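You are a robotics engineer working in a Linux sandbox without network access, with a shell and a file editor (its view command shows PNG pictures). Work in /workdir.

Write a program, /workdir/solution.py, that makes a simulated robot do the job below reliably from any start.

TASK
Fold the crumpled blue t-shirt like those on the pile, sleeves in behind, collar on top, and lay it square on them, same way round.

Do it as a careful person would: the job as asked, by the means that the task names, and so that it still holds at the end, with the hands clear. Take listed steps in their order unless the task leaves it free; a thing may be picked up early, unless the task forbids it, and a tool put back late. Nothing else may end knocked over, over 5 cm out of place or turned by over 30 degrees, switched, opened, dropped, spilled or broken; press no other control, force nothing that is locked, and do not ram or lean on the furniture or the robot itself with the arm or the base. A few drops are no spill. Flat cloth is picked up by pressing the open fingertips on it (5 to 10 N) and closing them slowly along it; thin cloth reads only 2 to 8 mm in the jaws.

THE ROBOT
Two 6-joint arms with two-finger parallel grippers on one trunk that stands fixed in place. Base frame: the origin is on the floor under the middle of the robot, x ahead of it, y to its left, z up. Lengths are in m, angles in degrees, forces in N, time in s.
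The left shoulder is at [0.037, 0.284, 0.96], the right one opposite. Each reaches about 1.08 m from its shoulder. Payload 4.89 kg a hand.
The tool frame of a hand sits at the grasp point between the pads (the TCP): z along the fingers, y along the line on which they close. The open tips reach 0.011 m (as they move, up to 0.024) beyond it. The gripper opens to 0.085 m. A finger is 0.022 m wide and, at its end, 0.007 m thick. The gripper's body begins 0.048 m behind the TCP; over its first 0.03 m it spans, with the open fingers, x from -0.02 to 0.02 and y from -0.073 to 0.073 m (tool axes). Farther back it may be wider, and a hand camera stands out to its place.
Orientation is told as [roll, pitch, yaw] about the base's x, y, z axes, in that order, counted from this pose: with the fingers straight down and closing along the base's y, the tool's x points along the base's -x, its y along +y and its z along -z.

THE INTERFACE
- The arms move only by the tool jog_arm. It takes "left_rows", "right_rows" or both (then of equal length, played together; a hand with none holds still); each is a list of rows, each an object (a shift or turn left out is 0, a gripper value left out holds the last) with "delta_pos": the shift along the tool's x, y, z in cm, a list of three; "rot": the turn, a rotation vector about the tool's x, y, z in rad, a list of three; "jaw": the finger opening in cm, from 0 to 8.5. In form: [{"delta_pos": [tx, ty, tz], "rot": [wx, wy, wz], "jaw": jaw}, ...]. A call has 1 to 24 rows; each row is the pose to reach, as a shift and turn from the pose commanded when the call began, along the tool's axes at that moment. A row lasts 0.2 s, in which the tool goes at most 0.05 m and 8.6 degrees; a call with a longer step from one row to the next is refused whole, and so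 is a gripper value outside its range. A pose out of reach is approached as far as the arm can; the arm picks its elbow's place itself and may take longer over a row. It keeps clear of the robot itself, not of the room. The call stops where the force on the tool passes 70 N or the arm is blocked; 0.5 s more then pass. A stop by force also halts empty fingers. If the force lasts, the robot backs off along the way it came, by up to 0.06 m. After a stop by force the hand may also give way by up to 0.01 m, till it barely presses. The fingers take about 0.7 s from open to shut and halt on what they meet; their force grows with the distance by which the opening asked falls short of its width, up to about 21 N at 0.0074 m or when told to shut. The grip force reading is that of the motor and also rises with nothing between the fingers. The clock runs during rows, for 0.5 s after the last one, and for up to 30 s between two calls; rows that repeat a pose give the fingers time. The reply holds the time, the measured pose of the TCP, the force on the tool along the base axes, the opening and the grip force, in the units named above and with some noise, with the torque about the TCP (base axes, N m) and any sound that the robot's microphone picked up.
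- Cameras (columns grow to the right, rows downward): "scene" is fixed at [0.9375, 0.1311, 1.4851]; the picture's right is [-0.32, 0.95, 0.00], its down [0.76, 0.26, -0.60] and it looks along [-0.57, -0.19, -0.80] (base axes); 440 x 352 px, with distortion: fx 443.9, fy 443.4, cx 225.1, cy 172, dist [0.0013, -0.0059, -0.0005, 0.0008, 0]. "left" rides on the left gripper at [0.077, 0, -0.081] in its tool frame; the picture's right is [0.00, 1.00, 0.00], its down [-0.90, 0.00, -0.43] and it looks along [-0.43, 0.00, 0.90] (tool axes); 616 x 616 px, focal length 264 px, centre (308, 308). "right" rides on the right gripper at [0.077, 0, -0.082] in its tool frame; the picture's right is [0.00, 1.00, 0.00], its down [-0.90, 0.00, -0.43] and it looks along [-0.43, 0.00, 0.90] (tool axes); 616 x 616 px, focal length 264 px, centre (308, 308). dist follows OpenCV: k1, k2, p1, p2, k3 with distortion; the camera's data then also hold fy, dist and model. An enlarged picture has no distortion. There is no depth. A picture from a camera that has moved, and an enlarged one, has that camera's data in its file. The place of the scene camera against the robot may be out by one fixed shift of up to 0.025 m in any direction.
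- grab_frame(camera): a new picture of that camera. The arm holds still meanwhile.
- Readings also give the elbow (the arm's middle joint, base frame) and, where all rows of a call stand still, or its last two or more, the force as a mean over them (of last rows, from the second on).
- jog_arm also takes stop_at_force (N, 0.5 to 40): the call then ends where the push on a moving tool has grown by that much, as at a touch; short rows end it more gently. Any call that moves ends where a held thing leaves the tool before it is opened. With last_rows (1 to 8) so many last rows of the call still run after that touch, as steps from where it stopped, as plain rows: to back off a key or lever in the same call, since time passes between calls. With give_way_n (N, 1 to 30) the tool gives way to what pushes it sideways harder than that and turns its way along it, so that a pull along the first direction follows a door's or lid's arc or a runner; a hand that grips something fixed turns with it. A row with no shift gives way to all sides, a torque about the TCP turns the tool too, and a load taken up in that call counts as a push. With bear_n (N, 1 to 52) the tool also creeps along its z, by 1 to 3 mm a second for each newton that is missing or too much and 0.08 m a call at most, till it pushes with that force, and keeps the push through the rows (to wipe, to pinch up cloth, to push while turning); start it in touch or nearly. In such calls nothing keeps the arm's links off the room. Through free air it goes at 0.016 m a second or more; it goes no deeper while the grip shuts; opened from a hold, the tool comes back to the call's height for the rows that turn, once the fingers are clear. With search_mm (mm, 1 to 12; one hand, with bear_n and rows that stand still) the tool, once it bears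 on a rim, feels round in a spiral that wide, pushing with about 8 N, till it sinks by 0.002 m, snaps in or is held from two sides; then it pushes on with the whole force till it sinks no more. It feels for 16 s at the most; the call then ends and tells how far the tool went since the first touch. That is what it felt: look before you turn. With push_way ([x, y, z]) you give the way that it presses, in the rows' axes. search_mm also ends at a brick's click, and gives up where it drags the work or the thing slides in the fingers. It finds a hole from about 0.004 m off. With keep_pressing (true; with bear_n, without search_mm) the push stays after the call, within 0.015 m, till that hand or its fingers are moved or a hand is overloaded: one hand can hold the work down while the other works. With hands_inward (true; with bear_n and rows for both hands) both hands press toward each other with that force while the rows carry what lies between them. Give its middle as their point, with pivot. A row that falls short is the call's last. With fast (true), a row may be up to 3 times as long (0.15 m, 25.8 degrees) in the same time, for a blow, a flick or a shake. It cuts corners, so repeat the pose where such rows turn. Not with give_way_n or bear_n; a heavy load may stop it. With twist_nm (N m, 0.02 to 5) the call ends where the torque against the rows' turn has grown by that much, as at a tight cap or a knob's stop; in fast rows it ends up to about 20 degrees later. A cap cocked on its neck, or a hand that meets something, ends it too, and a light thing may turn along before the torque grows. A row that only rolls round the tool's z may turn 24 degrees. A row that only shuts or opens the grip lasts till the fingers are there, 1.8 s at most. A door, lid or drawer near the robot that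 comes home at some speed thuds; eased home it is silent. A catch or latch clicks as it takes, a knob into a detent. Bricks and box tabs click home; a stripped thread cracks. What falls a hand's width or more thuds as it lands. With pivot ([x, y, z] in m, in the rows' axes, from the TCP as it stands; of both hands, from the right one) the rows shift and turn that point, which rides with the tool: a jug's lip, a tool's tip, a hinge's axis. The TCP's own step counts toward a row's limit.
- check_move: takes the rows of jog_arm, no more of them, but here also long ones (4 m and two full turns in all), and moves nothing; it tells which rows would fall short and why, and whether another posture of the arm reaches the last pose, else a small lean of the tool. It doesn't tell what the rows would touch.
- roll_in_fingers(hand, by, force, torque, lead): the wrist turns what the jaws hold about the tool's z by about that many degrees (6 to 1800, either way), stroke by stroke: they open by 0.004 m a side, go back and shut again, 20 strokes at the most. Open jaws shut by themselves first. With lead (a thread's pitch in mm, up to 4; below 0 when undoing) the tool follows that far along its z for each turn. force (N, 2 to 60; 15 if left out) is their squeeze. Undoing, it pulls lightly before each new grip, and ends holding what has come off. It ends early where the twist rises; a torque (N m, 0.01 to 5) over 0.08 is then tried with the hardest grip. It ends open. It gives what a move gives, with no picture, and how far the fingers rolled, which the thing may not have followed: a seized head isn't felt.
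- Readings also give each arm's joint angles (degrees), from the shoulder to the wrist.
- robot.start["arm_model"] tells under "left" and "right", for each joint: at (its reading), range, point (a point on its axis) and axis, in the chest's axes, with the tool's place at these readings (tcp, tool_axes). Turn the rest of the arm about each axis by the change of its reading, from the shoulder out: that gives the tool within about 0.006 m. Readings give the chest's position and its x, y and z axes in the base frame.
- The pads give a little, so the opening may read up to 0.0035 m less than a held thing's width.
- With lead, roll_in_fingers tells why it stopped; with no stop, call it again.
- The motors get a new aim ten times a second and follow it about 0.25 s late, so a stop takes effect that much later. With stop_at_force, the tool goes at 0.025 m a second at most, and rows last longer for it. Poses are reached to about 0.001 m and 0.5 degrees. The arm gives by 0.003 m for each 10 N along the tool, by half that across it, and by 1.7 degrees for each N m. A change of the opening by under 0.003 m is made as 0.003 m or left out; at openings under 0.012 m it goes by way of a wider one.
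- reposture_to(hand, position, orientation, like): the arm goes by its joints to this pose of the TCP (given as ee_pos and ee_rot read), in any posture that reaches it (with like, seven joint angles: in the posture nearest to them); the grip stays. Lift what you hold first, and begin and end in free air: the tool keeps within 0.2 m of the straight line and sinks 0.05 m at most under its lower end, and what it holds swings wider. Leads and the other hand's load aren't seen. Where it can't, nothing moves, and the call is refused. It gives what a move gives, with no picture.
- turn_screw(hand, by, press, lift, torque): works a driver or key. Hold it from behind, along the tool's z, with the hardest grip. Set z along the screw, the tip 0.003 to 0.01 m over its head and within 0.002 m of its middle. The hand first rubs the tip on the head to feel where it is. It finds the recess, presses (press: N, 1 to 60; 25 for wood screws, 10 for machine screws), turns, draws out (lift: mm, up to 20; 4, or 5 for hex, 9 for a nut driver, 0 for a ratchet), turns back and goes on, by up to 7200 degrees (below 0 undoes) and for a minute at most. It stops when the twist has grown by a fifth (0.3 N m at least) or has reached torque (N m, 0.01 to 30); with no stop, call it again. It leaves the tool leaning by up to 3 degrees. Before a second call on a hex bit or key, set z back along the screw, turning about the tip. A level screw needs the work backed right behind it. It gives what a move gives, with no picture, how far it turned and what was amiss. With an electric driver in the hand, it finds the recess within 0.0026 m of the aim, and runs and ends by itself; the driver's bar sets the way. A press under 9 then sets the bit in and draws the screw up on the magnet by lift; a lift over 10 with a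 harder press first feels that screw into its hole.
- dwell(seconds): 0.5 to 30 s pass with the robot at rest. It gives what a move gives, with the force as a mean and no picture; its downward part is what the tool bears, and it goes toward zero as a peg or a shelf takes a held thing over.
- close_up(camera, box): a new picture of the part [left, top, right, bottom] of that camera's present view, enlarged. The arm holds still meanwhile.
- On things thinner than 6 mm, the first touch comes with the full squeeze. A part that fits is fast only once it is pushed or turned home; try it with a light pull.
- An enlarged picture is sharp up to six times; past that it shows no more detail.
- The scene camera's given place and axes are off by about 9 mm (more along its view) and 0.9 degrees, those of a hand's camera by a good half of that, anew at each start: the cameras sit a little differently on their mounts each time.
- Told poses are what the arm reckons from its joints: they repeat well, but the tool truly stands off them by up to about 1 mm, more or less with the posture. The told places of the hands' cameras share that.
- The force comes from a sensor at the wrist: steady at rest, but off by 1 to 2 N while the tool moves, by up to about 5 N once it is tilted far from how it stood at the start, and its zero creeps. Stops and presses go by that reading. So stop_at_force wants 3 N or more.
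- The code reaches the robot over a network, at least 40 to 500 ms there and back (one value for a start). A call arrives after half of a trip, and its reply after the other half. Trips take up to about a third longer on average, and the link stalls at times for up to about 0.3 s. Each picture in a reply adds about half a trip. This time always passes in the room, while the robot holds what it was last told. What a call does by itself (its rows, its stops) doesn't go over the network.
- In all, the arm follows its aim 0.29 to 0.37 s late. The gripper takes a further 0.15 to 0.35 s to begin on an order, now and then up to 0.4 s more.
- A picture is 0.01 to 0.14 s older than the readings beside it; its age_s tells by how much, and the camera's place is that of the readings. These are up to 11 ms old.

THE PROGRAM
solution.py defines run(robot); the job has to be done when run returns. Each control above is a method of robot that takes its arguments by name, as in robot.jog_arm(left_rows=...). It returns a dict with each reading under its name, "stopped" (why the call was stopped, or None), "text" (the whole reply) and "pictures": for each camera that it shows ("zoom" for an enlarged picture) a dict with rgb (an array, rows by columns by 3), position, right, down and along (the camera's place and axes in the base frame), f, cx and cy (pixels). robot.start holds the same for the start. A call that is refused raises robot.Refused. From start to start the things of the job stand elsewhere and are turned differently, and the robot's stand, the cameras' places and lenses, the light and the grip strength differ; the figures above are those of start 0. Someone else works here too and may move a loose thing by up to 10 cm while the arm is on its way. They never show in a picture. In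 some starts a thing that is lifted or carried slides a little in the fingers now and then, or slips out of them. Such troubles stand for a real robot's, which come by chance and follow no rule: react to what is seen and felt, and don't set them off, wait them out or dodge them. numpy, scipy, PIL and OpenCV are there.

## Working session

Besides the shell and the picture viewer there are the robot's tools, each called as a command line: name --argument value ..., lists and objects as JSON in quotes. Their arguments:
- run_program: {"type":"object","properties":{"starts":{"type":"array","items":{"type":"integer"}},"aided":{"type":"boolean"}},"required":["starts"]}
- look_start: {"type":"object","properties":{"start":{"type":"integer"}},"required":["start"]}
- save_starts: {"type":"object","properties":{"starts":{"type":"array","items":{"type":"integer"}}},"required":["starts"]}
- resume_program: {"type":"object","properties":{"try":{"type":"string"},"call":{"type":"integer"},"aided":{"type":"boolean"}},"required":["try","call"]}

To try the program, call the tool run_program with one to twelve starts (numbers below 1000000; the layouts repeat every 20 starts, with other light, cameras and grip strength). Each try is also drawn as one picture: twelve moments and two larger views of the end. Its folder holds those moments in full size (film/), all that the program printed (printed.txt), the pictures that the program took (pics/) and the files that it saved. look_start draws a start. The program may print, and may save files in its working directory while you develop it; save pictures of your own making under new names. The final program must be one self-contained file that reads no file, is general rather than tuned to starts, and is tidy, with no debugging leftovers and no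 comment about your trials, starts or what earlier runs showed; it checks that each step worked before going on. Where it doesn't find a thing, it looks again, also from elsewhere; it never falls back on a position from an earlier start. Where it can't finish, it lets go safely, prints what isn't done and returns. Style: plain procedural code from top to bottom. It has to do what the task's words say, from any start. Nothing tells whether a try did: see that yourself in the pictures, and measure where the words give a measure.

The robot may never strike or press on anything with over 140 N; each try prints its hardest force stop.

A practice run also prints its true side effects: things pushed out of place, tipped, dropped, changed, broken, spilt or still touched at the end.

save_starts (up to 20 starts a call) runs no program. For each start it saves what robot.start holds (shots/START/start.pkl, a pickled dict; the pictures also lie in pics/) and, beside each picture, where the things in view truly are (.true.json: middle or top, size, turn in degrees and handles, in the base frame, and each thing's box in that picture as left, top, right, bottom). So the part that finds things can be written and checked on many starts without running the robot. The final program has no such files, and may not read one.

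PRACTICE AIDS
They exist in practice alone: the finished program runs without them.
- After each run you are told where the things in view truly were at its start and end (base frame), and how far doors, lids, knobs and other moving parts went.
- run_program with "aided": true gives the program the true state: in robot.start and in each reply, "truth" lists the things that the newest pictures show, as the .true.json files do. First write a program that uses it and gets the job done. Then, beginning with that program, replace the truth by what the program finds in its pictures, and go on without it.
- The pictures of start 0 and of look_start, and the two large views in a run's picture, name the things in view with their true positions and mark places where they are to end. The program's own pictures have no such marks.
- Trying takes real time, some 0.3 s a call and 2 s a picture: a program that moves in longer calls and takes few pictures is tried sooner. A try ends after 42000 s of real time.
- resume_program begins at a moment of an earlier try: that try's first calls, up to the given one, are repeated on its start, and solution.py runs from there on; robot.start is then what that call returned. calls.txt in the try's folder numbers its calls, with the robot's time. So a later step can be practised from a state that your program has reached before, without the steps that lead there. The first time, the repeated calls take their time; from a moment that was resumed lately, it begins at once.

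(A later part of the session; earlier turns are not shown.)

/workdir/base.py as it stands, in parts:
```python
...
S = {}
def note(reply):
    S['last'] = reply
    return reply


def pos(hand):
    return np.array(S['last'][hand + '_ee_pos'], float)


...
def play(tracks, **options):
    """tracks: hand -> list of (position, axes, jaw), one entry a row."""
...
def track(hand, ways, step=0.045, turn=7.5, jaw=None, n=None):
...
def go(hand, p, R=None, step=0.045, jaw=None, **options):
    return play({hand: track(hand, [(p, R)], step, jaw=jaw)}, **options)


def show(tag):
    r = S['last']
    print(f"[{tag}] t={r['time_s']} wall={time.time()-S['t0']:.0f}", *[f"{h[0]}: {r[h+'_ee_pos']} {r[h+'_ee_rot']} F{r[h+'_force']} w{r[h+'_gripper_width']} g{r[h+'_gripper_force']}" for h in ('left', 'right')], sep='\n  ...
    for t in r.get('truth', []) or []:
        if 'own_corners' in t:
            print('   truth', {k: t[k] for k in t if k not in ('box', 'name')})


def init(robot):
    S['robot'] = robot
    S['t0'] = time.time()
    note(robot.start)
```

```bash
cd /workdir; ls -R runs/003_start0 | head -80; cat runs/003_start0/calls.txt; head -c 7000 runs/003_start0/printed.txt
```

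```text
runs/003_start0:
calls.txt
film
film.png
pics
printed.txt
solution.py

runs/003_start0/film:
00_0s.png
01_0s.png
02_7s.png
03_7s.png
04_7s.png
05_15s.png
06_15s.png
07_20s.png
08_20s.png
09_20s.png
10_24s.png
11_24s.png

runs/003_start0/pics:
000_left.json
000_left.png
000_right.json
000_right.png
000_scene.json
000_scene.png
002_left.json
002_left.png
003_zoom.json
003_zoom.png
012_scene.json
012_scene.png
014_right.json
014_right.png
1 2.4 s jog_arm
2 2.8 s grab_frame
3 3.4 s close_up
4 6.8 s jog_arm
5 8.6 s jog_arm
6 11.5 s jog_arm
7 14.6 s jog_arm
8 16.4 s jog_arm
9 19.3 s dwell
10 19.7 s grab_frame
11 23.1 s jog_arm
12 23.4 s grab_frame
[start] t=0.0 wall=0
   l: [0.5912, 0.1929, 1.034] [0.0, -0.1, 0.0] F[0.0, 0.0, 0.0] w0.0851 g0.1
   r: [0.4132, -0.2331, 1.0573] [0.1, 0.0, 0.0] F[0.0, 0.0, 0.0] w0.0851 g0.1
   truth {'centre': [0.759, -0.069, 0.779], 'corners': [[0.802, -0.19, 0.786], [0.903, -0.073, 0.743], [0.662, 0.062, 0.752], [0.625, -0.115, 0.746]], 'top_z': 0.852, 'own_corners': [[0.64, -0.013, 0.742], [0.715, -0.046, 0.742], [0.74, -0.135, 0.741], [0.692, 0.059, 0.741]], 'lies_open': 0.14, 'neck': [0.879, -0.091, 0.742]}
time_s: 2.4
left_ee_pos: [0.7463, 0.1506, 1.2464]
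left_ee_rot: [0.0, -0.4, 0.0]
left_force: [-0.4, 0.7, 0.0]
left_torque: [-0.12, -0.05, 0.01]
left_gripper_width: 0.0851
left_gripper_force: 0.1
left_joint angles: [11.0, 48.8, 0.0, 2.0, 51.2, 90.0, 11.0]
left_elbow: [0.373, 0.352, 1.2401]
left hand out of reach, approached as far as the arm can: row 7 (row 7: joint 3 at its end (1 is at the shoulder); short by 0.006 m and 0.0 degrees)
right_ee_pos: [0.3033, -0.0871, 1.14]
right_ee_rot: [-0.1, -0.1, 0.0]
right_force: [-0.5, -0.5, -1.0]
right_torque: [0.07, -0.07, -0.01]
right_gripper_width: 0.0851
right_gripper_force: 0.1
right_joint angles: [34.9, -13.9, 0.0, 102.5, 88.6, 90.1, 34.9]
right_elbow: [-0.0269, -0.4732, 1.373]
left joints allow a turn about the tool's z of: [180.0, -160.0]
right joints allow a turn about the tool's z of: [140.0, -210.0]
chest position: [0.0, -0.0001, 0.9601]
chest axes: [[1.0, 0.0, 0.0], [0.0, 1.0, 0.0001], [0.0, -0.0001, 1.0]]
dict_keys([]) dict_keys(['stopped', 'text', 'time_s', 'left_ee_pos', 'left_ee_rot', 'left_force', 'left_torque', 'left_gripper_width', 'left_gripper_force', 'left_joint angles', 'left_elbow', 'left hand out of reach, approached as far as the arm can', 'right_ee_pos', 'right_ee_rot', 'right_force', 'right_torque', 'right_gripper_width', 'right_gripper_force', 'right_joint angles', 'right_elbow', "left joints allow a turn about the tool's z of", "right joints allow a turn about the tool's z of", 'chest position', 'chest axes', 'truth', 'pictures'])
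[moved] t=2.4 wall=1
   l: [0.7463, 0.1506, 1.2464] [0.0, -0.4, 0.0] F[-0.4, 0.7, 0.0] w0.0851 g0.1
   r: [0.3033, -0.0871, 1.14] [-0.1, -0.1, 0.0] F[-0.5, -0.5, -1.0] w0.0851 g0.1
   truth {'centre': [0.759, -0.069, 0.779], 'corners': [[0.802, -0.19, 0.786], [0.903, -0.073, 0.743], [0.662, 0.062, 0.752], [0.625, -0.115, 0.746]], 'top_z': 0.852, 'own_corners': [[0.64, -0.013, 0.742], [0.715, -0.046, 0.742], [0.74, -0.135, 0.741], [0.692, 0.059, 0.741]], 'lies_open': 0.14, 'neck': [0.879, -0.091, 0.742]}
taken
dict_keys(['stopped', 'text', 'taken', 'truth', 'pictures']) dict_keys(['left'])
[{'name': 'blue work t-shirt', 'centre': [0.759, -0.069, 0.779], 'corners': [[0.802, -0.19, 0.786], [0.903, -0.073, 0.743], [0.662, 0.062, 0.752], [0.625, -0.115, 0.746]], 'top_z': 0.852, 'own_corners': [[0.64, -0.013, 0.742], [0.715, -0.046, 0.742], [0.74, -0.135, 0.741], [0.692, 0.059, 0.741]], 'lies_open': 0.14, 'neck': [0.879, -0.091, 0.742]}]
[pic] t=2.4 wall=2
   l: [0.7463, 0.1506, 1.2464] [0.0, -0.4, 0.0] F[-0.4, 0.7, 0.0] w0.0851 g0.1
   r: [0.3033, -0.0871, 1.14] [-0.1, -0.1, 0.0] F[-0.5, -0.5, -1.0] w0.0851 g0.1
   truth {'centre': [0.759, -0.069, 0.779], 'corners': [[0.802, -0.19, 0.786], [0.903, -0.073, 0.743], [0.662, 0.062, 0.752], [0.625, -0.115, 0.746]], 'top_z': 0.852, 'own_corners': [[0.64, -0.013, 0.742], [0.715, -0.046, 0.742], [0.74, -0.135, 0.741], [0.692, 0.059, 0.741]], 'lies_open': 0.14, 'neck': [0.879, -0.091, 0.742]}
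3.42 times; it has an f, cx and cy of its own
[zoom] t=2.4 wall=3
   l: [0.7463, 0.1506, 1.2464] [0.0, -0.4, 0.0] F[-0.4, 0.7, 0.0] w0.0851 g0.1
   r: [0.3033, -0.0871, 1.14] [-0.1, -0.1, 0.0] F[-0.5, -0.5, -1.0] w0.0851 g0.1
   truth {'centre': [0.759, -0.069, 0.779], 'corners': [[0.802, -0.19, 0.786], [0.903, -0.073, 0.743], [0.662, 0.062, 0.752], [0.625, -0.115, 0.746]], 'top_z': 0.852, 'own_corners': [[0.64, -0.013, 0.742], [0.715, -0.046, 0.742], [0.74, -0.135, 0.741], [0.692, 0.059, 0.741]], 'lies_open': 0.14, 'neck': [0.879, -0.091, 0.742]}
[above] t=6.8 wall=5
   l: [0.7589, -0.0602, 0.9188] [0.0, 0.3, 0.0] F[0.3, 1.1, 0.8] w0.0851 g0.0
   r: [0.3037, -0.087, 1.1399] [0.1, 0.0, 0.0] F[-0.2, -0.3, -0.5] w0.0851 g0.1
   truth {'centre': [0.759, -0.069, 0.779], 'corners': [[0.802, -0.19, 0.786], [0.903, -0.073, 0.743], [0.662, 0.062, 0.752], [0.625, -0.115, 0.746]], 'top_z': 0.852, 'own_corners': [[0.64, -0.013, 0.742], [0.715, -0.046, 0.742], [0.74, -0.135, 0.741], [0.692, 0.059, 0.741]], 'lies_open': 0.14, 'neck': [0.879, -0.091, 0.742]}
[down] t=8.6 wall=15
   l: [0.7601, -0.0598, 0.8011] [-0.1, 0.4, 0.0] F[0.1, -0.2, 1.6] w0.0851 g0.0
   r: [0.3037, -0.0869, 1.1399] [0.1, 0.0, 0.0] F[0.3, -0.1, -0.7] w0.0851 g0.1
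   truth {'centre': [0.76, -0.07, 0.773], 'corners': [[0.804, -0.19, 0.784], [0.903, -0.073, 0.743], [0.662, 0.061, 0.753], [0.624, -0.115, 0.746]], 'top_z': 0.838, 'own_corners': [[0.64, -0.013, 0.742], [0.715, -0.046, 0.742], [0.74, -0.136, 0.741], [0.692, 0.059, 0.741]], 'lies_open': 0.14, 'neck': [0.879, -0.09, 0.742]}
[shut] t=11.5 wall=58
   l: [0.7599, -0.0605, 0.7998] [-0.2, 0.3, 0.0] F[-0.2, -0.1, 1.7] w0.0375 g2.5
   r: [0.3036, -0.0869, 1.1399] [0.1, 0.0, 0.0] F[0.1, -0.1, -0.6] w0.0851 g0.0
   truth {'centre': [0.76, -0.068, 0.772], 'corners': [[0.803, -0.188, 0.787], [0.904, -0.073, 0.743], [0.686, 0.069, 0.75], [0.625, -0.118, 0.747]], 'top_z': 0.834, 'own_corners': [[0.64, -0.013, 0.742], [0.715, -0.046, 0.742], [0.74, -0.135, 0.741], [0.692, 0.059, 0.741]], 'lies_open': 0.14, 'neck': [0.879, -0.089, 0.742]}
[up] t=14.6 wall=112
   l: [0.6994, 0.1002, 1.2003] [-0.3, 0.2, -0.1] F[0.4, 0.2, -1.7] w0.0148 g18.4
   r: [0.3037, -0.0869, 1.1399] [0.1, 0.0, 0.0] F[0.3, 0.0, -0.7] w0.0851 g0.0
   truth {'centre': [0.703, 0.086, 1.092], 'corners': [[0.83, 0.095, 0.973], [0.764, 0.173, 0.988], [0.57, 0.045, 1.053], [0.688, -0.016, 0.983]], 'top_z': 1.224, 'own_corners': [[0.651, 0.097, 0.939], [0.697, 0.06, 0.982], [0.704, 0.033, 0.956], [0.657, 0.119, 0.925]], 'lies_open': 0.09, 'neck': [0.827, 0.104, 0.973]}
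[up2] t=16.4 wall=142
   l: [0.6655, 0.1402, 1.3198] [-0.2, -0.2, -0.1] F[0.1, 0.4, -1.1] w0.0148 g18.7
   r: [0.3036, -0.0867, 1.1399] [0.1, 0.0, 0.1] F[-0.3, -0.3, -0.5] w0.0851 g0.2
   truth {'centre': [0.67, 0.125, 1.212], 'corners': [[0.657, 0.022, 1.103], [0.796, 0.137, 1.093], [0.731, 0.211, 1.107], [0.538, 0.084, 1.171]], 'top_z': 1.344, 'own_corners': [[0.62, 0.133, 1.058], [0.665, 0.098, 1.102], [0.674, 0.07, 1.076], [0.625, 0.154, 1.044]], 'lies_open': 0.09, 'neck': [0.793, 0.147, 1.093]}
[dwell] t=19.3 wall=184
   l: [0.6656, 0.1405, 1.32] [-0.1, -0.2, -0.1] F[0.1, 0.5, -1.2] w0.0148 g18.6
   r: [0.3037, -0.0869, 1.1399] [0.1, 0.0, 0.0] F[-0.3, -0.2, -0.6] w0.0851 g0.1
   truth {'centre': [0.67, 0.126, 1.212], 'corners': [[0.657, 0.02, 1.104], [0.797, 0.138, 1.094], [0.731, 0.213, 1.107], [0.537, 0.085, 1.171]], 'top_z': 1.344, 'own_corners': [[0.619, 0.134, 1.058], [0.665, 0.1, 1.102], [0.672, 0.069, 1.076], [0.624
```

View /workdir/runs/003_start0/film.png

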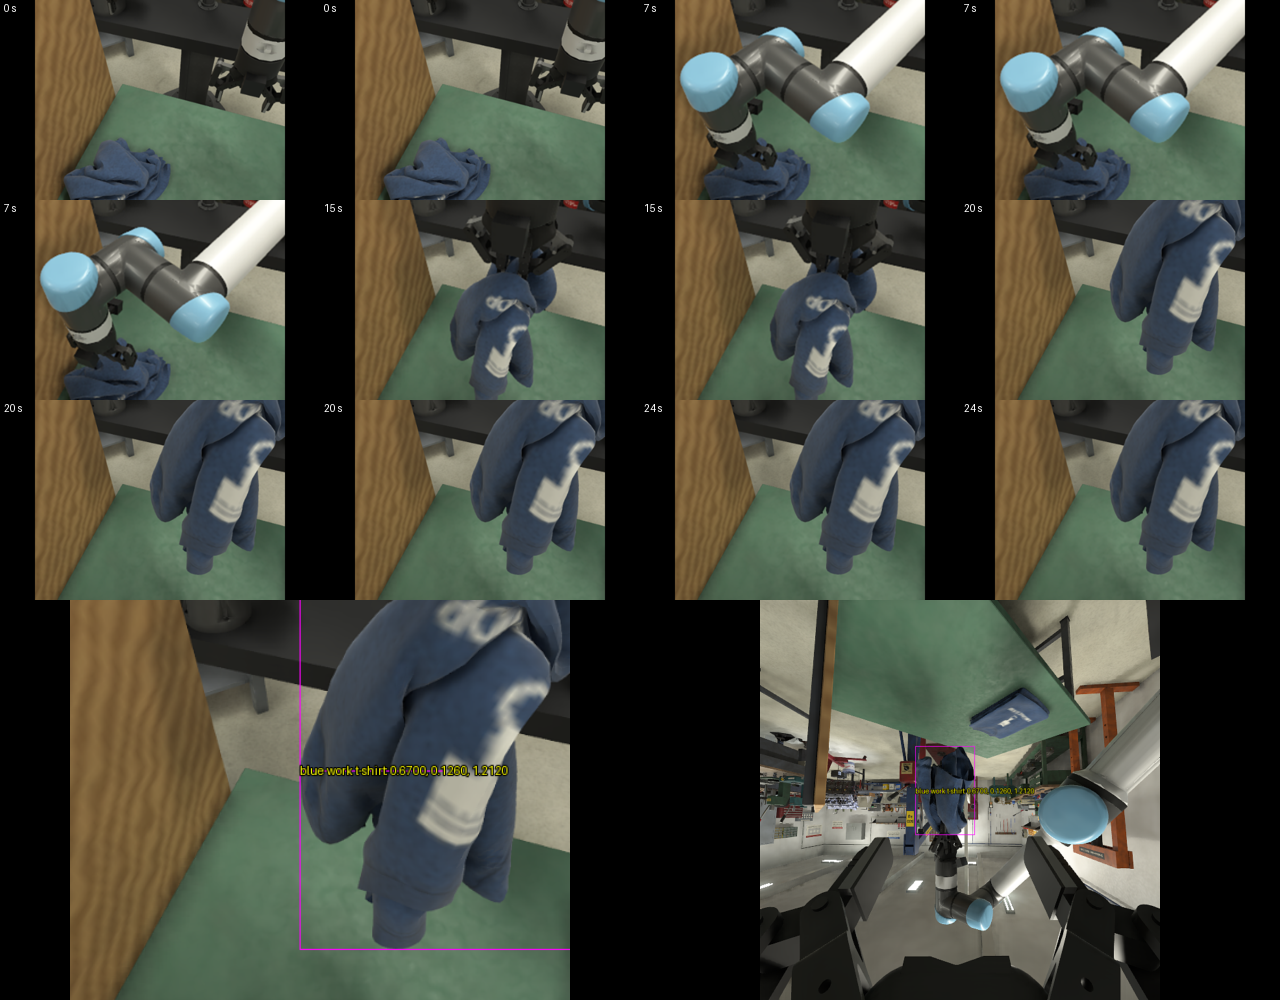

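View /workdir/runs/003_start0/pics/003_zoom.png

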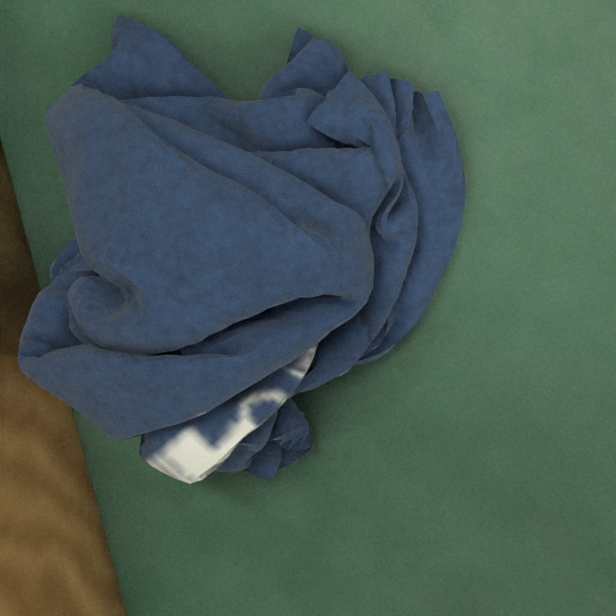

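```bash
cd /workdir; cat > kin.py <<'E'
import numpy as np
from scipy.spatial.transform import Rotation as Rot
DOWN=np.diag([-1.,1,-1])
def rpy(r=0,p=0,y=0): return Rot.from_euler('xyz',[r,p,y],degrees=True).as_matrix()@DOWN
Z=np.array([0,0,1.])
def ik(hand,p,R,flip=False):
    s=1 if hand=='right' else -1
    B=np.array([0.06,-0.42*s,0.96]); a=R[:,2]
    W=np.asarray(p,float)-0.242*a; d=W-B; r=np.hypot(d[0],d[1])
    if r<0.135: return None
    phi=np.arctan2(d[1],d[0])-s*np.arcsin(0.134/r)
    h=np.array([np.cos(phi),np.sin(phi),0]); n=s*np.cross(Z,h)
    e=np.cross(np.cross(Z,h),a)*-1
    m=np.linalg.norm(e); e=e/m*(-1 if flip else 1)
    W1=W-0.1*e-0.127*n
    u,v=(W1-B)@h,(W1-B)[2]; L=np.hypot(u,v)
    c=(L*L-0.425**2-0.392**2)/(2*0.425*0.392)
    if abs(c)>1: return dict(ok=False,L=L)
    j4=np.arccos(c); j2=np.arctan2(u,v)-np.arctan2(0.392*np.sin(j4),0.425+0.392*np.cos(j4))
    E=B+0.425*(np.sin(j2)*h+np.cos(j2)*Z)+0.007*n
    j5=np.degrees(j2+j4)-90+np.degrees(np.arctan2(e[2],e@h))+90
    j6=np.degrees(np.arccos(np.clip(a@n,-1,1)))
    # roll: zero when tool x = -e
    j7=np.degrees(np.arctan2(np.cross(-e,R[:,0])@a,-e@R[:,0]))
    j=np.array([np.degrees(s*phi),np.degrees(j2),0,np.degrees(j4),j5,j6,j7*s])
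    caps=[(B+0.138*n,E+0.131*n,0.06),(E-0.03*n,E+0.17*n,0.06),(E,W1,0.045),(W1-0.03*n,W1+0.127*n,0.045),(W1+0.127*n,W+0.02*e,0.045),(W-0.03*a,p-0.09*a,0.045),
          (p-0.06*a-0.05*R[:,1],p-0.06*a+0.05*R[:,1],0.025),(p-0.09*a,p-0.09*a+0.075*R[:,0],0.022),(p-0.04*R[:,1],p+0.04*R[:,1],0.012)]
    return dict(ok=2<j[3]<164 and -66<j5<273,L=L,j=j,caps=caps,sing=m)
def boxdist(caps,lo,hi):
    best=9
    for a,b,r in caps:
        P=a+np.linspace(0,1,25)[:,None]*(b-a)
        d=np.linalg.norm(np.maximum(np.maximum(lo-P,P-hi),0),axis=1).min()-r
        best=min(best,d)
    return best
def panel(k): return boxdist(k['caps'],np.array([0.455,-0.25,0]),np.array([1.23,-0.2,1.30]))
def table(k): return boxdist(k['caps'][:-1],np.array([0.41,-0.2,0.70]),np.array([1.21,1.0,0.74]))
def armdist(k1,k2):
    t=np.linspace(0,1,15)[:,None]; best=9
    for a,b,r in k1['caps']:
        for c,d,q in k2['caps']:
            best=min(best,np.linalg.norm((a+t*(b-a))[:,None]-(c+t*(d-c))[None],axis=2).min()-r-q)
    return best
E
python3 - <<'E'
from kin import *
print(ik('left',np.array([0.5912,0.1929,1.034]),rpy())['j'].round(1), ik('right',np.array([0.4132,-0.2331,1.0573]),rpy())['j'].round(1))
for hand in ('right','left'):
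  print(hand,'min tilt (deg/10) needed at table level; rows x, cols y from -0.15 step .05')
  for x in np.arange(0.35,1.16,0.05):
    s=''
    for y in np.arange(-0.15,0.75,0.05):
        c=' .'
        for t in (0,10,20,30,40,50,60):
            ok=False
            for yaw in range(-180,180,15):
                k=ik(hand,np.array([x,y,0.755]),rpy(0,-t,yaw))
                if k and k['ok'] and k['L']<0.81 and panel(k)>0.02 and k['sing']>0.3: ok=True;break
            if ok: c=' %d'%(t//10);break
        s+=c
    print('%.2f'%x,s)
E
```

```text
[  9.7  11.3   0.   93.6 104.9  90.    9.7] [  8.3 -14.9   0.  115.4 100.5  90.    8.3]
right min tilt (deg/10) needed at table level; rows x, cols y from -0.15 step .05
0.35  0 0 0 0 0 0 0 0 0 0 0 0 0 2 3 5 . .
0.40  0 0 1 1 0 0 0 0 0 0 0 0 1 2 4 . . .
0.45  2 1 2 2 1 0 0 0 0 0 0 0 1 3 4 . . .
0.50  6 2 3 2 1 0 0 0 0 0 0 1 2 3 . . . .
0.55  . 4 4 3 2 1 0 0 0 0 0 1 3 4 . . . .
0.60  . 6 5 3 2 1 0 0 0 0 1 2 3 . . . . .
0.65  . . 6 4 3 2 1 1 1 1 2 3 5 . . . . .
0.70  . . . 5 4 3 2 2 2 2 3 4 . . . . . .
0.75  . . . . . 6 5 4 3 4 4 . . . . . . .
0.80  . . . . . . . 6 6 6 . . . . . . . .
0.85  . . . . . . . . . . . . . . . . . .
0.90  . . . . . . . . . . . . . . . . . .
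0.95  . . . . . . . . . . . . . . . . . .
1.00  . . . . . . . . . . . . . . . . . .
1.05  . . . . . . . . . . . . . . . . . .
1.10  . . . . . . . . . . . . . . . . . .
1.15  . . . . . . . . . . . . . . . . . .
left min tilt (deg/10) needed at table level; rows x, cols y from -0.15 step .05
0.35  0 0 0 0 0 0 0 0 0 0 0 0 0 0 0 0 0 0
0.40  1 0 0 0 0 0 0 0 0 0 0 0 0 0 0 0 0 0
0.45  1 0 0 0 0 0 0 0 0 0 0 0 0 0 0 0 0 0
0.50  1 0 0 0 0 0 0 0 0 0 0 0 0 0 0 0 0 0
0.55  1 0 0 0 0 0 0 0 0 0 0 0 0 0 0 0 0 0
0.60  1 0 0 0 0 0 0 0 0 0 0 0 0 0 0 0 0 0
0.65  1 0 0 0 0 0 0 0 0 0 0 0 0 0 0 0 0 0
0.70  1 0 0 0 0 0 0 0 0 0 0 0 0 0 0 0 0 0
0.75  1 0 0 0 0 0 0 0 0 0 0 0 0 0 0 0 0 0
0.80  1 0 0 0 0 0 0 0 0 0 0 0 0 0 0 0 0 0
0.85  2 1 1 0 0 0 0 0 0 0 0 0 0 0 0 0 0 0
0.90  4 2 2 1 0 0 0 0 0 0 0 0 0 0 0 0 0 0
0.95  . 4 3 2 2 1 1 0 0 0 0 0 0 0 0 0 1 1
1.00  . . 5 4 3 2 2 2 1 1 1 1 1 1 1 1 2 2
1.05  . . . . 5 4 3 3 3 3 2 2 2 2 3 3 3 4
1.10  . . . . . . . . 5 4 4 4 4 4 5 5 . .
1.15  . . . . . . . . . . . . . . . . . .
```

```bash
cd /workdir; cat >> base.py <<'E'

def truth():
    for t in S['last'].get('truth', []) or []:
        if 'own_corners' in t:
            return t


def aim(yaw, lift, roll=0):
    """Tool z toward heading yaw, lift degrees up from straight down; roll about tool z."""
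    return rpy(0, -lift, yaw) @ Rot.from_euler('z', roll, degrees=True).as_matrix()


def jaws(hand, width, n=1):
    return note(S['robot'].jog_arm(**{hand + '_rows': [{'jaw': width}] * n}))


def snap(cam, tag=''):
    r = S['robot'].grab_frame(camera=cam)
    print('snap', cam, tag, [(t['own_corners'], t['neck']) for t in r.get('truth', []) if 'own_corners' in t])
    return r['pictures'][cam]


def park_right():
    p = pos('right')
    ways = []
    if p[0] > 0.43:
        ways.append(((p[0], min(p[1], -0.38), p[2]), None))
        p = np.array(ways[-1][0])
    ways.append(((0.32, p[1], 1.1), None))
    return ways


def pinch(hand, xy, R, opening=4.0, force=6, z=0.74, n=6):
    a = R[:, 2]
    at = np.array([xy[0], xy[1], z]) - a * 0.022
    play({hand: track(hand, [(at - a * 0.10, R)], jaw=opening) + [(at - a * d, R, opening) for d in (0.065, 0.035, 0.015, 0.006)]})
    show('over')
    rows = [{'jaw': opening}] * 3 + [{'jaw': opening * (1 - (i + 1) / n)} for i in range(n)] + [{'jaw': 0}] * 2
    r = note(S['robot'].jog_arm(**{hand + '_rows': rows}, bear_n=force))
    print([l for l in r['text'].split('\n') if 'bear' in l or 'push' in l])
    show('pinched')

E
cat > exp.py <<'E'
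def run(robot):
    init(robot)
    v = {0.5912: 0, 0.5376: 1, 0.5919: 2, 0.6207: 3}.get(pos('left')[0], 0)
    t = truth()
    play({'right': track('right', park_right() + [((0.28, -0.2, 1.2), aim(40, 60))]), 'left': track('left', [((0.62, 0.05, 1.0), rpy(0, 0, 0))])})
    c = np.array(t['own_corners'][0])
    yaw = [0, 90, 0, -90][v]
    pinch('left', c[:2] + [0.018, 0.0], rpy(0, 0, yaw), opening=[3.5, 4, 5, 3][v])
    snap('left')
    p = pos('left')
    play({'left': track('left', [(p + [0, 0, 0.04], None)], step=0.02)})
    show('lifted')
    snap('left')
    play({'left': track('left', [((0.6, 0.08, 1.1), aim(-20, 10)), ((0.55, 0.12, 1.45), aim(-25, 60)), ((0.52, 0.12, 1.78), aim(-25, 100))])})
    show('high')
    note(robot.dwell(seconds=1))
    show('high')
    snap('right')
    go('right', (0.25, -0.2, 1.3), aim(48, 65))
    snap('right')
    go('left', pos('left'), aim(-70, 100))
    show('turned')
    snap('right')
    go('left', pos('left'), aim(20, 100))
    show('turned')
    snap('right')
E
cat base.py exp.py > solution.py
```

```text
(no output)
```

run_program --starts '[0,1,2,3]' --aided true

```text
start 0: the program ran to its end; ended at 37 s after 16 calls; force stops 0; side effects: work tee is still touched; picture: runs/004_start0/film.png
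truly, at the start (base frame, m): blue work t-shirt middle [0.759, -0.069, 0.779], its own corners (two of the hem, then the upper outer ends) [[0.64, -0.013, 0.742], [0.715, -0.046, 0.742], [0.74, -0.135, 0.741], [0.692, 0.059, 0.741]], the middle of its top edge [0.879, -0.091, 0.742], 14% lying open
truly, at the end (base frame, m): blue work t-shirt middle [0.55, 0.136, 1.528], its own corners (two of the hem, then the upper outer ends) [[0.542, 0.12, 1.754], [0.557, 0.137, 1.402], [0.563, 0.153, 1.146], [0.52, 0.107, 1.697]], the middle of its top edge [0.5, 0.126, 1.414], 6% lying open
] F[1.1, -1.3, -3.1] w0.0036 g21.0
   r: [0.2881, -0.2062, 1.1806] [5.0, -48.4, 28.9] F[0.0, 1.3, -0.7] w0.0851 g0.1
   truth {'centre': [0.556, 0.109, 1.532], 'corners': [[0.622, 0.064, 1.575], [0.552, 0.221, 1.273], [0.509, 0.195, 1.348], [0.535, 0.017, 1.248]], 'top_z': 1.819, 'own_corners': [[0.538, 0.103, 1.754], [0.563, 0.102, 1.407], [0.577, 0.109, 1.15], [0.514, 0.107, 1.7]], 'lies_open': 0.07, 'neck': [0.509, 0.132, 1.418]}
[high] t=26.7 wall=346
   l: [0.5181, 0.1202, 1.7797] [-179.5, -79.7, 154.5] F[1.1, -1.3, -2.9] w0.0036 g20.7
   r: [0.2881, -0.2061, 1.1806] [5.0, -48.4, 28.9] F[-0.5, 1.3, -0.7] w0.0851 g0.1
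   truth {'centre': [0.558, 0.109, 1.532], 'corners': [[0.624, 0.064, 1.576], [0.544, 0.219, 1.282], [0.474, 0.105, 1.382], [0.543, 0.013, 1.248]], 'top_z': 1.819, 'own_corners': [[0.538, 0.103, 1.754], [0.566, 0.102, 1.407], [0.583, 0.109, 1.15], [0.516, 0.105, 1.699]], 'lies_open': 0.06, 'neck': [0.512, 0.129, 1.418]}
snap right  [([[0.538, 0.103, 1.754], [0.566, 0.104, 1.407], [0.584, 0.111, 1.15], [0.516, 0.106, 1.699]], [0.512, 0.131, 1.418])]
snap right  [([[0.538, 0.103, 1.754], [0.566, 0.103, 1.407], [0.583, 0.11, 1.15], [0.516, 0.105, 1.699]], [0.512, 0.13, 1.418])]
[turned] t=31.6 wall=411
   l: [0.518, 0.121, 1.7807] [179.5, -80.1, 111.8] F[-0.1, 0.5, -2.8] w0.0031 g20.9
   r: [0.2882, -0.2061, 1.1806] [5.0, -48.4, 28.9] F[-0.1, 1.1, -0.1] w0.0851 g0.1
   truth {'centre': [0.541, 0.093, 1.531], 'corners': [[0.56, 0.015, 1.604], [0.611, 0.171, 1.267], [0.569, 0.195, 1.309], [0.47, 0.038, 1.245]], 'top_z': 1.822, 'own_corners': [[0.519, 0.097, 1.755], [0.544, 0.086, 1.406], [0.563, 0.086, 1.149], [0.504, 0.113, 1.699]], 'lies_open': 0.07, 'neck': [0.517, 0.14, 1.418]}
snap right  [([[0.52, 0.097, 1.755], [0.542, 0.081, 1.405], [0.558, 0.078, 1.149], [0.504, 0.112, 1.699]], [0.515, 0.135, 1.417])]
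[turned] t=35.9 wall=469
   l: [0.5178, 0.1216, 1.7791] [-179.5, -80.1, -162.5] F[0.6, -1.5, -3.9] w0.0028 g20.7
   r: [0.2879, -0.2061, 1.1807] [5.0, -48.4, 28.9] F[-0.8, 1.1, -0.1] w0.0851 g0.0
   truth {'centre': [0.549, 0.135, 1.528], 'corners': [[0.583, 0.049, 1.244], [0.62, 0.156, 1.679], [0.469, 0.209, 1.271], [0.48, 0.081, 1.38]], 'top_z': 1.817, 'own_corners': [[0.542, 0.121, 1.754], [0.557, 0.136, 1.403], [0.558, 0.149, 1.145], [0.52, 0.107, 1.698]], 'lies_open': 0.06, 'neck': [0.499, 0.124, 1.415]}
snap right  [([[0.542, 0.12, 1.754], [0.557, 0.135, 1.402], [0.565, 0.151, 1.145], [0.52, 0.107, 1.697]], [0.499, 0.124, 1.414])]

start 1: the program ran to its end; ended at 35 s after 17 calls; force stops 0; side effects: work tee is still touched; picture: runs/004_start1/film.png
truly, at the start (base frame, m): blue work t-shirt middle [0.759, -0.07, 0.779], its own corners (two of the hem, then the upper outer ends) [[0.64, -0.013, 0.742], [0.715, -0.046, 0.742], [0.74, -0.136, 0.741], [0.692, 0.059, 0.741]], the middle of its top edge [0.879, -0.091, 0.742], 14% lying open
truly, at the end (base frame, m): blue work t-shirt middle [0.546, 0.114, 1.509], its own corners (two of the hem, then the upper outer ends) [[0.548, 0.14, 1.784], [0.63, 0.107, 1.374], [0.523, 0.067, 1.14], [0.596, 0.147, 1.704]], the middle of its top edge [0.576, 0.101, 1.407], 7% lying open
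.6, -3.9, -1.8] w0.0044 g31.4
   r: [0.3006, -0.2914, 1.1494] [6.2, -29.0, 16.9] F[0.3, -0.7, -0.2] w0.0853 g0.1
   truth {'centre': [0.539, 0.093, 1.511], 'corners': [[0.625, 0.056, 1.389], [0.572, 0.202, 1.369], [0.444, 0.114, 1.18], [0.505, -0.002, 1.217]], 'top_z': 1.809, 'own_corners': [[0.551, 0.109, 1.782], [0.619, 0.048, 1.379], [0.491, 0.058, 1.143], [0.597, 0.103, 1.706]], 'lies_open': 0.07, 'neck': [0.564, 0.066, 1.409]}
[high] t=28.1 wall=351
   l: [0.5175, 0.1215, 1.7801] [-179.5, -79.7, 154.3] F[0.0, -3.7, -1.7] w0.0044 g30.8
   r: [0.3005, -0.2913, 1.1494] [6.2, -29.0, 16.9] F[0.4, -0.7, -0.1] w0.0853 g0.0
   truth {'centre': [0.539, 0.094, 1.511], 'corners': [[0.624, 0.056, 1.425], [0.568, 0.205, 1.37], [0.446, 0.112, 1.18], [0.511, -0.002, 1.217]], 'top_z': 1.809, 'own_corners': [[0.551, 0.109, 1.782], [0.62, 0.053, 1.378], [0.496, 0.058, 1.142], [0.596, 0.105, 1.706]], 'lies_open': 0.07, 'neck': [0.564, 0.068, 1.409]}
snap right  [([[0.551, 0.109, 1.782], [0.62, 0.053, 1.378], [0.495, 0.059, 1.142], [0.596, 0.105, 1.706]], [0.564, 0.069, 1.409])]
snap right  [([[0.551, 0.109, 1.782], [0.62, 0.054, 1.378], [0.498, 0.058, 1.142], [0.596, 0.105, 1.706]], [0.565, 0.069, 1.409])]
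[turned] t=31.4 wall=393
   l: [0.518, 0.1219, 1.7801] [178.8, -80.0, 112.5] F[1.4, -2.0, -2.6] w0.004 g30.2
   r: [0.3007, -0.2912, 1.1494] [6.2, -29.0, 16.9] F[0.8, -1.0, -0.1] w0.0853 g0.0
   truth {'centre': [0.517, 0.093, 1.51], 'corners': [[0.552, 0.004, 1.683], [0.614, 0.159, 1.371], [0.464, 0.175, 1.18], [0.434, 0.045, 1.215]], 'top_z': 1.809, 'own_corners': [[0.535, 0.09, 1.782], [0.552, 0.011, 1.376], [0.462, 0.102, 1.141], [0.563, 0.057, 1.705]], 'lies_open': 0.07, 'neck': [0.518, 0.059, 1.408]}
snap right  [([[0.535, 0.09, 1.782], [0.551, 0.01, 1.376], [0.464, 0.103, 1.141], [0.564, 0.058, 1.705]], [0.519, 0.059, 1.408])]
[turned] t=35.2 wall=440
   l: [0.5172, 0.1219, 1.7798] [178.8, -80.1, -160.9] F[-0.6, -3.5, -2.4] w0.0032 g30.8
   r: [0.3006, -0.2913, 1.1494] [6.2, -29.0, 16.9] F[-0.1, -0.9, -0.3] w0.0853 g0.0
   truth {'centre': [0.546, 0.114, 1.509], 'corners': [[0.574, 0.024, 1.254], [0.64, 0.116, 1.681], [0.52, 0.228, 1.368], [0.455, 0.08, 1.178]], 'top_z': 1.809, 'own_corners': [[0.548, 0.14, 1.784], [0.631, 0.112, 1.374], [0.526, 0.068, 1.141], [0.596, 0.147, 1.704]], 'lies_open': 0.07, 'neck': [0.575, 0.102, 1.407]}
snap right  [([[0.548, 0.14, 1.784], [0.631, 0.11, 1.374], [0.525, 0.068, 1.141], [0.596, 0.148, 1.704]], [0.575, 0.101, 1.407])]

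start 2: the program ran to its end; ended at 29 s after 16 calls; force stops 0; side effects: work tee is still touched; picture: runs/004_start2/film.png
truly, at the start (base frame, m): blue work t-shirt middle [0.759, -0.069, 0.779], its own corners (two of the hem, then the upper outer ends) [[0.64, -0.013, 0.742], [0.715, -0.046, 0.742], [0.74, -0.135, 0.741], [0.692, 0.059, 0.741]], the middle of its top edge [0.879, -0.091, 0.742], 14% lying open
truly, at the end (base frame, m): blue work t-shirt middle [0.553, 0.135, 1.537], its own corners (two of the hem, then the upper outer ends) [[0.547, 0.128, 1.769], [0.53, 0.129, 1.416], [0.577, 0.166, 1.154], [0.531, 0.12, 1.705]], the middle of its top edge [0.529, 0.14, 1.429], 6% lying open
, 154.0] F[-0.7, 2.1, 0.6] w0.0065 g21.9
   r: [0.3003, -0.2924, 1.1487] [6.2, -28.9, 16.6] F[-0.6, -1.3, 0.0] w0.0853 g0.1
   truth {'centre': [0.556, 0.106, 1.541], 'corners': [[0.543, 0.019, 1.251], [0.613, 0.142, 1.193], [0.538, 0.205, 1.328], [0.472, 0.121, 1.684]], 'top_z': 1.822, 'own_corners': [[0.544, 0.108, 1.77], [0.538, 0.118, 1.419], [0.592, 0.11, 1.157], [0.528, 0.11, 1.706]], 'lies_open': 0.06, 'neck': [0.547, 0.124, 1.431]}
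[high] t=20.5 wall=258
   l: [0.5195, 0.1213, 1.779] [-179.0, -79.7, 153.9] F[-1.0, 2.1, 0.3] w0.0065 g22.1
   r: [0.3003, -0.2924, 1.1487] [6.2, -28.9, 16.6] F[-0.6, -1.0, 0.2] w0.0853 g0.0
   truth {'centre': [0.559, 0.105, 1.541], 'corners': [[0.546, 0.018, 1.252], [0.62, 0.138, 1.194], [0.543, 0.202, 1.328], [0.473, 0.121, 1.684]], 'top_z': 1.822, 'own_corners': [[0.544, 0.108, 1.77], [0.542, 0.117, 1.419], [0.601, 0.105, 1.158], [0.529, 0.109, 1.706]], 'lies_open': 0.06, 'neck': [0.55, 0.123, 1.431]}
snap right  [([[0.544, 0.108, 1.77], [0.542, 0.117, 1.419], [0.602, 0.105, 1.158], [0.529, 0.109, 1.706]], [0.55, 0.123, 1.431])]
snap right  [([[0.544, 0.108, 1.77], [0.542, 0.118, 1.419], [0.601, 0.106, 1.158], [0.529, 0.109, 1.706]], [0.55, 0.124, 1.431])]
[turned] t=24.8 wall=320
   l: [0.5195, 0.1208, 1.7799] [179.1, -80.3, 112.5] F[1.1, -0.5, 0.4] w0.006 g20.8
   r: [0.3009, -0.2923, 1.1488] [6.2, -28.9, 16.6] F[-0.6, -1.3, -0.8] w0.0853 g0.0
   truth {'centre': [0.539, 0.089, 1.54], 'corners': [[0.614, 0.093, 1.202], [0.584, 0.178, 1.328], [0.481, 0.152, 1.683], [0.485, 0.024, 1.244]], 'top_z': 1.822, 'own_corners': [[0.529, 0.096, 1.771], [0.533, 0.11, 1.42], [0.574, 0.073, 1.157], [0.519, 0.107, 1.706]], 'lies_open': 0.06, 'neck': [0.543, 0.11, 1.431]}
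snap right  [([[0.529, 0.096, 1.771], [0.532, 0.107, 1.419], [0.573, 0.063, 1.157], [0.52, 0.107, 1.706]], [0.542, 0.108, 1.431])]
[turned] t=28.5 wall=374
   l: [0.5195, 0.1208, 1.7792] [-178.9, -80.1, -163.4] F[-2.2, 4.7, 0.7] w0.0052 g40.6
   r: [0.301, -0.2926, 1.1487] [6.2, -28.9, 16.6] F[-0.4, -1.8, 0.2] w0.0853 g0.1
   truth {'centre': [0.553, 0.137, 1.538], 'corners': [[0.604, 0.069, 1.246], [0.568, 0.208, 1.192], [0.471, 0.198, 1.328], [0.48, 0.09, 1.682]], 'top_z': 1.822, 'own_corners': [[0.547, 0.128, 1.769], [0.531, 0.134, 1.417], [0.576, 0.171, 1.155], [0.531, 0.12, 1.705]], 'lies_open': 0.06, 'neck': [0.529, 0.144, 1.43]}
snap right  [([[0.546, 0.128, 1.77], [0.53, 0.133, 1.416], [0.572, 0.166, 1.153], [0.53, 0.121, 1.705]], [0.528, 0.142, 1.429])]

start 3: the program ran to its end; ended at 35 s after 16 calls; force stops 0; side effects: work tee is still touched; picture: runs/004_start3/film.png
truly, at the start (base frame, m): blue work t-shirt middle [0.759, -0.07, 0.779], its own corners (two of the hem, then the upper outer ends) [[0.64, -0.013, 0.742], [0.715, -0.046, 0.742], [0.74, -0.136, 0.741], [0.692, 0.059, 0.741]], the middle of its top edge [0.879, -0.091, 0.742], 14% lying open
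truly, at the end (base frame, m): blue work t-shirt middle [0.557, 0.131, 1.406], its own corners (two of the hem, then the upper outer ends) [[0.523, 0.085, 1.719], [0.467, 0.107, 1.399], [0.65, 0.11, 1.119], [0.52, 0.2, 1.316]], the middle of its top edge [0.485, 0.143, 1.145], 9% lying open
9] F[-3.1, -2.2, -3.7] w0.002 g30.4
   r: [0.2853, -0.1927, 1.1866] [3.9, -51.9, 31.8] F[-2.8, 2.6, -1.4] w0.085 g0.1
   truth {'centre': [0.549, 0.114, 1.416], 'corners': [[0.628, 0.072, 1.237], [0.576, 0.201, 1.342], [0.441, 0.142, 1.388], [0.49, 0.033, 1.391]], 'top_z': 1.808, 'own_corners': [[0.504, 0.081, 1.728], [0.443, 0.132, 1.413], [0.594, 0.045, 1.126], [0.572, 0.192, 1.327]], 'lies_open': 0.08, 'neck': [0.5, 0.184, 1.159]}
[high] t=27.1 wall=283
   l: [0.5179, 0.1202, 1.7794] [179.0, -79.7, 155.9] F[-2.9, -2.0, -3.9] w0.002 g29.8
   r: [0.2853, -0.1927, 1.1865] [3.9, -51.9, 31.8] F[-3.0, 2.5, -1.1] w0.085 g0.1
   truth {'centre': [0.559, 0.107, 1.415], 'corners': [[0.65, 0.073, 1.143], [0.583, 0.192, 1.341], [0.454, 0.134, 1.383], [0.5, 0.025, 1.392]], 'top_z': 1.808, 'own_corners': [[0.505, 0.08, 1.727], [0.456, 0.127, 1.408], [0.618, 0.035, 1.128], [0.581, 0.183, 1.326]], 'lies_open': 0.08, 'neck': [0.516, 0.167, 1.156]}
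snap right  [([[0.506, 0.08, 1.727], [0.459, 0.122, 1.407], [0.63, 0.033, 1.129], [0.582, 0.181, 1.325]], [0.52, 0.161, 1.155])]
snap right  [([[0.505, 0.08, 1.727], [0.457, 0.126, 1.408], [0.618, 0.034, 1.128], [0.581, 0.182, 1.326]], [0.516, 0.166, 1.156])]
[turned] t=30.8 wall=321
   l: [0.5183, 0.1205, 1.7795] [-179.4, -79.9, 110.9] F[-2.6, -0.7, -3.7] w0.002 g29.8
   r: [0.2853, -0.1914, 1.191] [3.5, -52.3, 32.5] F[-2.7, 2.6, -1.7] w0.085 g0.1
   truth {'centre': [0.535, 0.08, 1.411], 'corners': [[0.619, 0.058, 1.324], [0.552, 0.167, 1.264], [0.427, 0.09, 1.391], [0.507, -0.025, 1.13]], 'top_z': 1.805, 'own_corners': [[0.485, 0.104, 1.723], [0.494, 0.171, 1.404], [0.52, -0.017, 1.124], [0.604, 0.118, 1.321]], 'lies_open': 0.08, 'neck': [0.549, 0.152, 1.151]}
snap right  [([[0.485, 0.104, 1.723], [0.495, 0.173, 1.405], [0.512, -0.009, 1.124], [0.608, 0.112, 1.322]], [0.554, 0.154, 1.151])]
[turned] t=34.8 wall=358
   l: [0.5176, 0.1206, 1.7789] [-179.7, -80.2, -162.3] F[-4.0, -2.6, -2.4] w0.002 g30.4
   r: [0.2847, -0.1914, 1.191] [3.5, -52.3, 32.6] F[-3.2, 2.5, -1.6] w0.085 g0.2
   truth {'centre': [0.555, 0.134, 1.406], 'corners': [[0.658, 0.115, 1.125], [0.582, 0.221, 1.32], [0.468, 0.145, 1.259], [0.532, 0.024, 1.387]], 'top_z': 1.799, 'own_corners': [[0.523, 0.084, 1.719], [0.468, 0.107, 1.398], [0.65, 0.128, 1.119], [0.512, 0.201, 1.317]], 'lies_open': 0.09, 'neck': [0.482, 0.14, 1.145]}
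snap right  [([[0.523, 0.085, 1.719], [0.467, 0.106, 1.399], [0.65, 0.122, 1.118], [0.514, 0.199, 1.316]], [0.482, 0.141, 1.145])]
```

```bash
cd /workdir; grep -E "stopped|^\[|bear|push" runs/004_start0/printed.txt | cut -c1-330; grep -A1 -E "pinched|lifted|over" runs/004_start[0-3]/printed.txt | grep " l:" ; ls runs/004_start3/pics; cat runs/004_start3/calls.txt | tr '\n' ';'
cat > mont.py <<'E'
import sys,cv2,numpy as np,glob
def mont(files,out,cols=4,h=400,rot=False,label=True):
    ims=[]
    for f in files:
        m=cv2.imread(f) if isinstance(f,str) else f
        if rot: m=m[::-1,::-1].copy()
        m=cv2.resize(m,(int(m.shape[1]*h/m.shape[0]),h),interpolation=cv2.INTER_AREA)
        if label and isinstance(f,str): cv2.putText(m,f.replace('runs/','').replace('pics/','').replace('start','s')[:-4],(3,14),0,0.45,(0,255,255),1)
        ims.append(m)
    w=max(m.shape[1] for m in ims)
    ims=[cv2.copyMakeBorder(m,0,0,0,w-m.shape[1],0) for m in ims]
    while len(ims)%cols: ims.append(np.zeros_like(ims[0]))
    cv2.imwrite(out,np.vstack([np.hstack(ims[i:i+cols]) for i in range(0,len(ims),cols)]),[cv2.IMWRITE_JPEG_QUALITY,88])
if __name__=='__main__':
    mont(sys.argv[4:],sys.argv[1],int(sys.argv[2]),abs(int(sys.argv[3])),int(sys.argv[3])<0)
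E
python3 mont.py v/a.jpg 4 -400 $(for i in 0 3; do ls runs/004_start$i/pics/0*_left.png | tail -2; ls runs/004_start$i/pics/0*_right.png | tail -2; done)
```

```text
[over] t=6.0 wall=17
[]
[pinched] t=14.6 wall=179
[lifted] t=17.6 wall=228
[high] t=24.8 wall=325
[high] t=26.7 wall=346
[turned] t=31.6 wall=411
[turned] t=35.9 wall=469
runs/004_start0/printed.txt-   l: [0.6583, -0.0132, 0.7692] [0.1, 0.1, 0.0] F[0.0, 0.7, 4.1] w0.0353 g0.2
runs/004_start0/printed.txt-   l: [0.6588, -0.0134, 0.7699] [-0.2, -0.2, -0.2] F[-0.2, 0.4, 6.2] w0.0067 g6.7
runs/004_start0/printed.txt-   l: [0.6583, -0.0123, 0.8076] [-0.2, 0.0, -0.2] F[0.0, 0.9, -0.7] w0.0036 g20.9
runs/004_start1/printed.txt-   l: [0.6593, -0.0132, 0.7703] [-0.5, 0.0, 90.0] F[-0.1, -0.6, 4.7] w0.0403 g0.6
runs/004_start1/printed.txt-   l: [0.66, -0.0128, 0.7727] [-0.6, 0.1, 90.3] F[2.1, -0.9, 6.3] w0.0076 g13.3
runs/004_start1/printed.txt-   l: [0.6589, -0.013, 0.8101] [-0.2, -0.1, 90.2] F[0.3, -0.4, -0.4] w0.0061 g9.5
runs/004_start2/printed.txt-   l: [0.6586, -0.0129, 0.7682] [0.0, -0.1, 0.0] F[-0.1, 0.3, 0.3] w0.0504 g0.3
runs/004_start2/printed.txt-   l: [0.6591, -0.013, 0.7685] [-0.1, -0.1, 0.0] F[-1.1, 0.4, 7.1] w0.0073 g25.7
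runs/004_start2/printed.txt-   l: [0.6581, -0.0129, 0.8062] [-0.1, 0.0, 0.0] F[0.0, 0.0, -0.7] w0.0073 g24.8
runs/004_start3/printed.txt-   l: [0.6582, -0.0129, 0.7711] [0.4, -0.2, -89.9] F[-0.6, 0.1, 7.1] w0.0308 g0.6
runs/004_start3/printed.txt-   l: [0.6593, -0.0124, 0.7724] [0.1, -0.3, -89.9] F[0.7, 0.2, 4.7] w0.0043 g4.1
runs/004_start3/printed.txt-   l: [0.6579, -0.0124, 0.8097] [0.0, 0.1, -89.9] F[-0.1, 0.1, -0.4] w0.002 g30.0
000_left.json
000_left.png
000_right.json
000_right.png
000_scene.json
000_scene.png
006_left.json
006_left.png
008_left.json
008_left.png
014_right.json
014_right.png
016_right.json
016_right.png
018_right.json
018_right.png
021_right.json
021_right.png
1 2.9 s jog_arm;2 7.0 s jog_arm;3 16.1 s jog_arm;4 16.3 s grab_frame;5 18.4 s jog_arm;6 18.6 s grab_frame;7 22.1 s jog_arm;8 25.4 s jog_arm;9 27.1 s dwell;10 27.3 s grab_frame;11 28.4 s jog_arm;12 28.6 s grab_frame;13 30.8 s jog_arm;14 31.0 s grab_frame;15 34.8 s jog_arm;16 35.0 s grab_frame;
```

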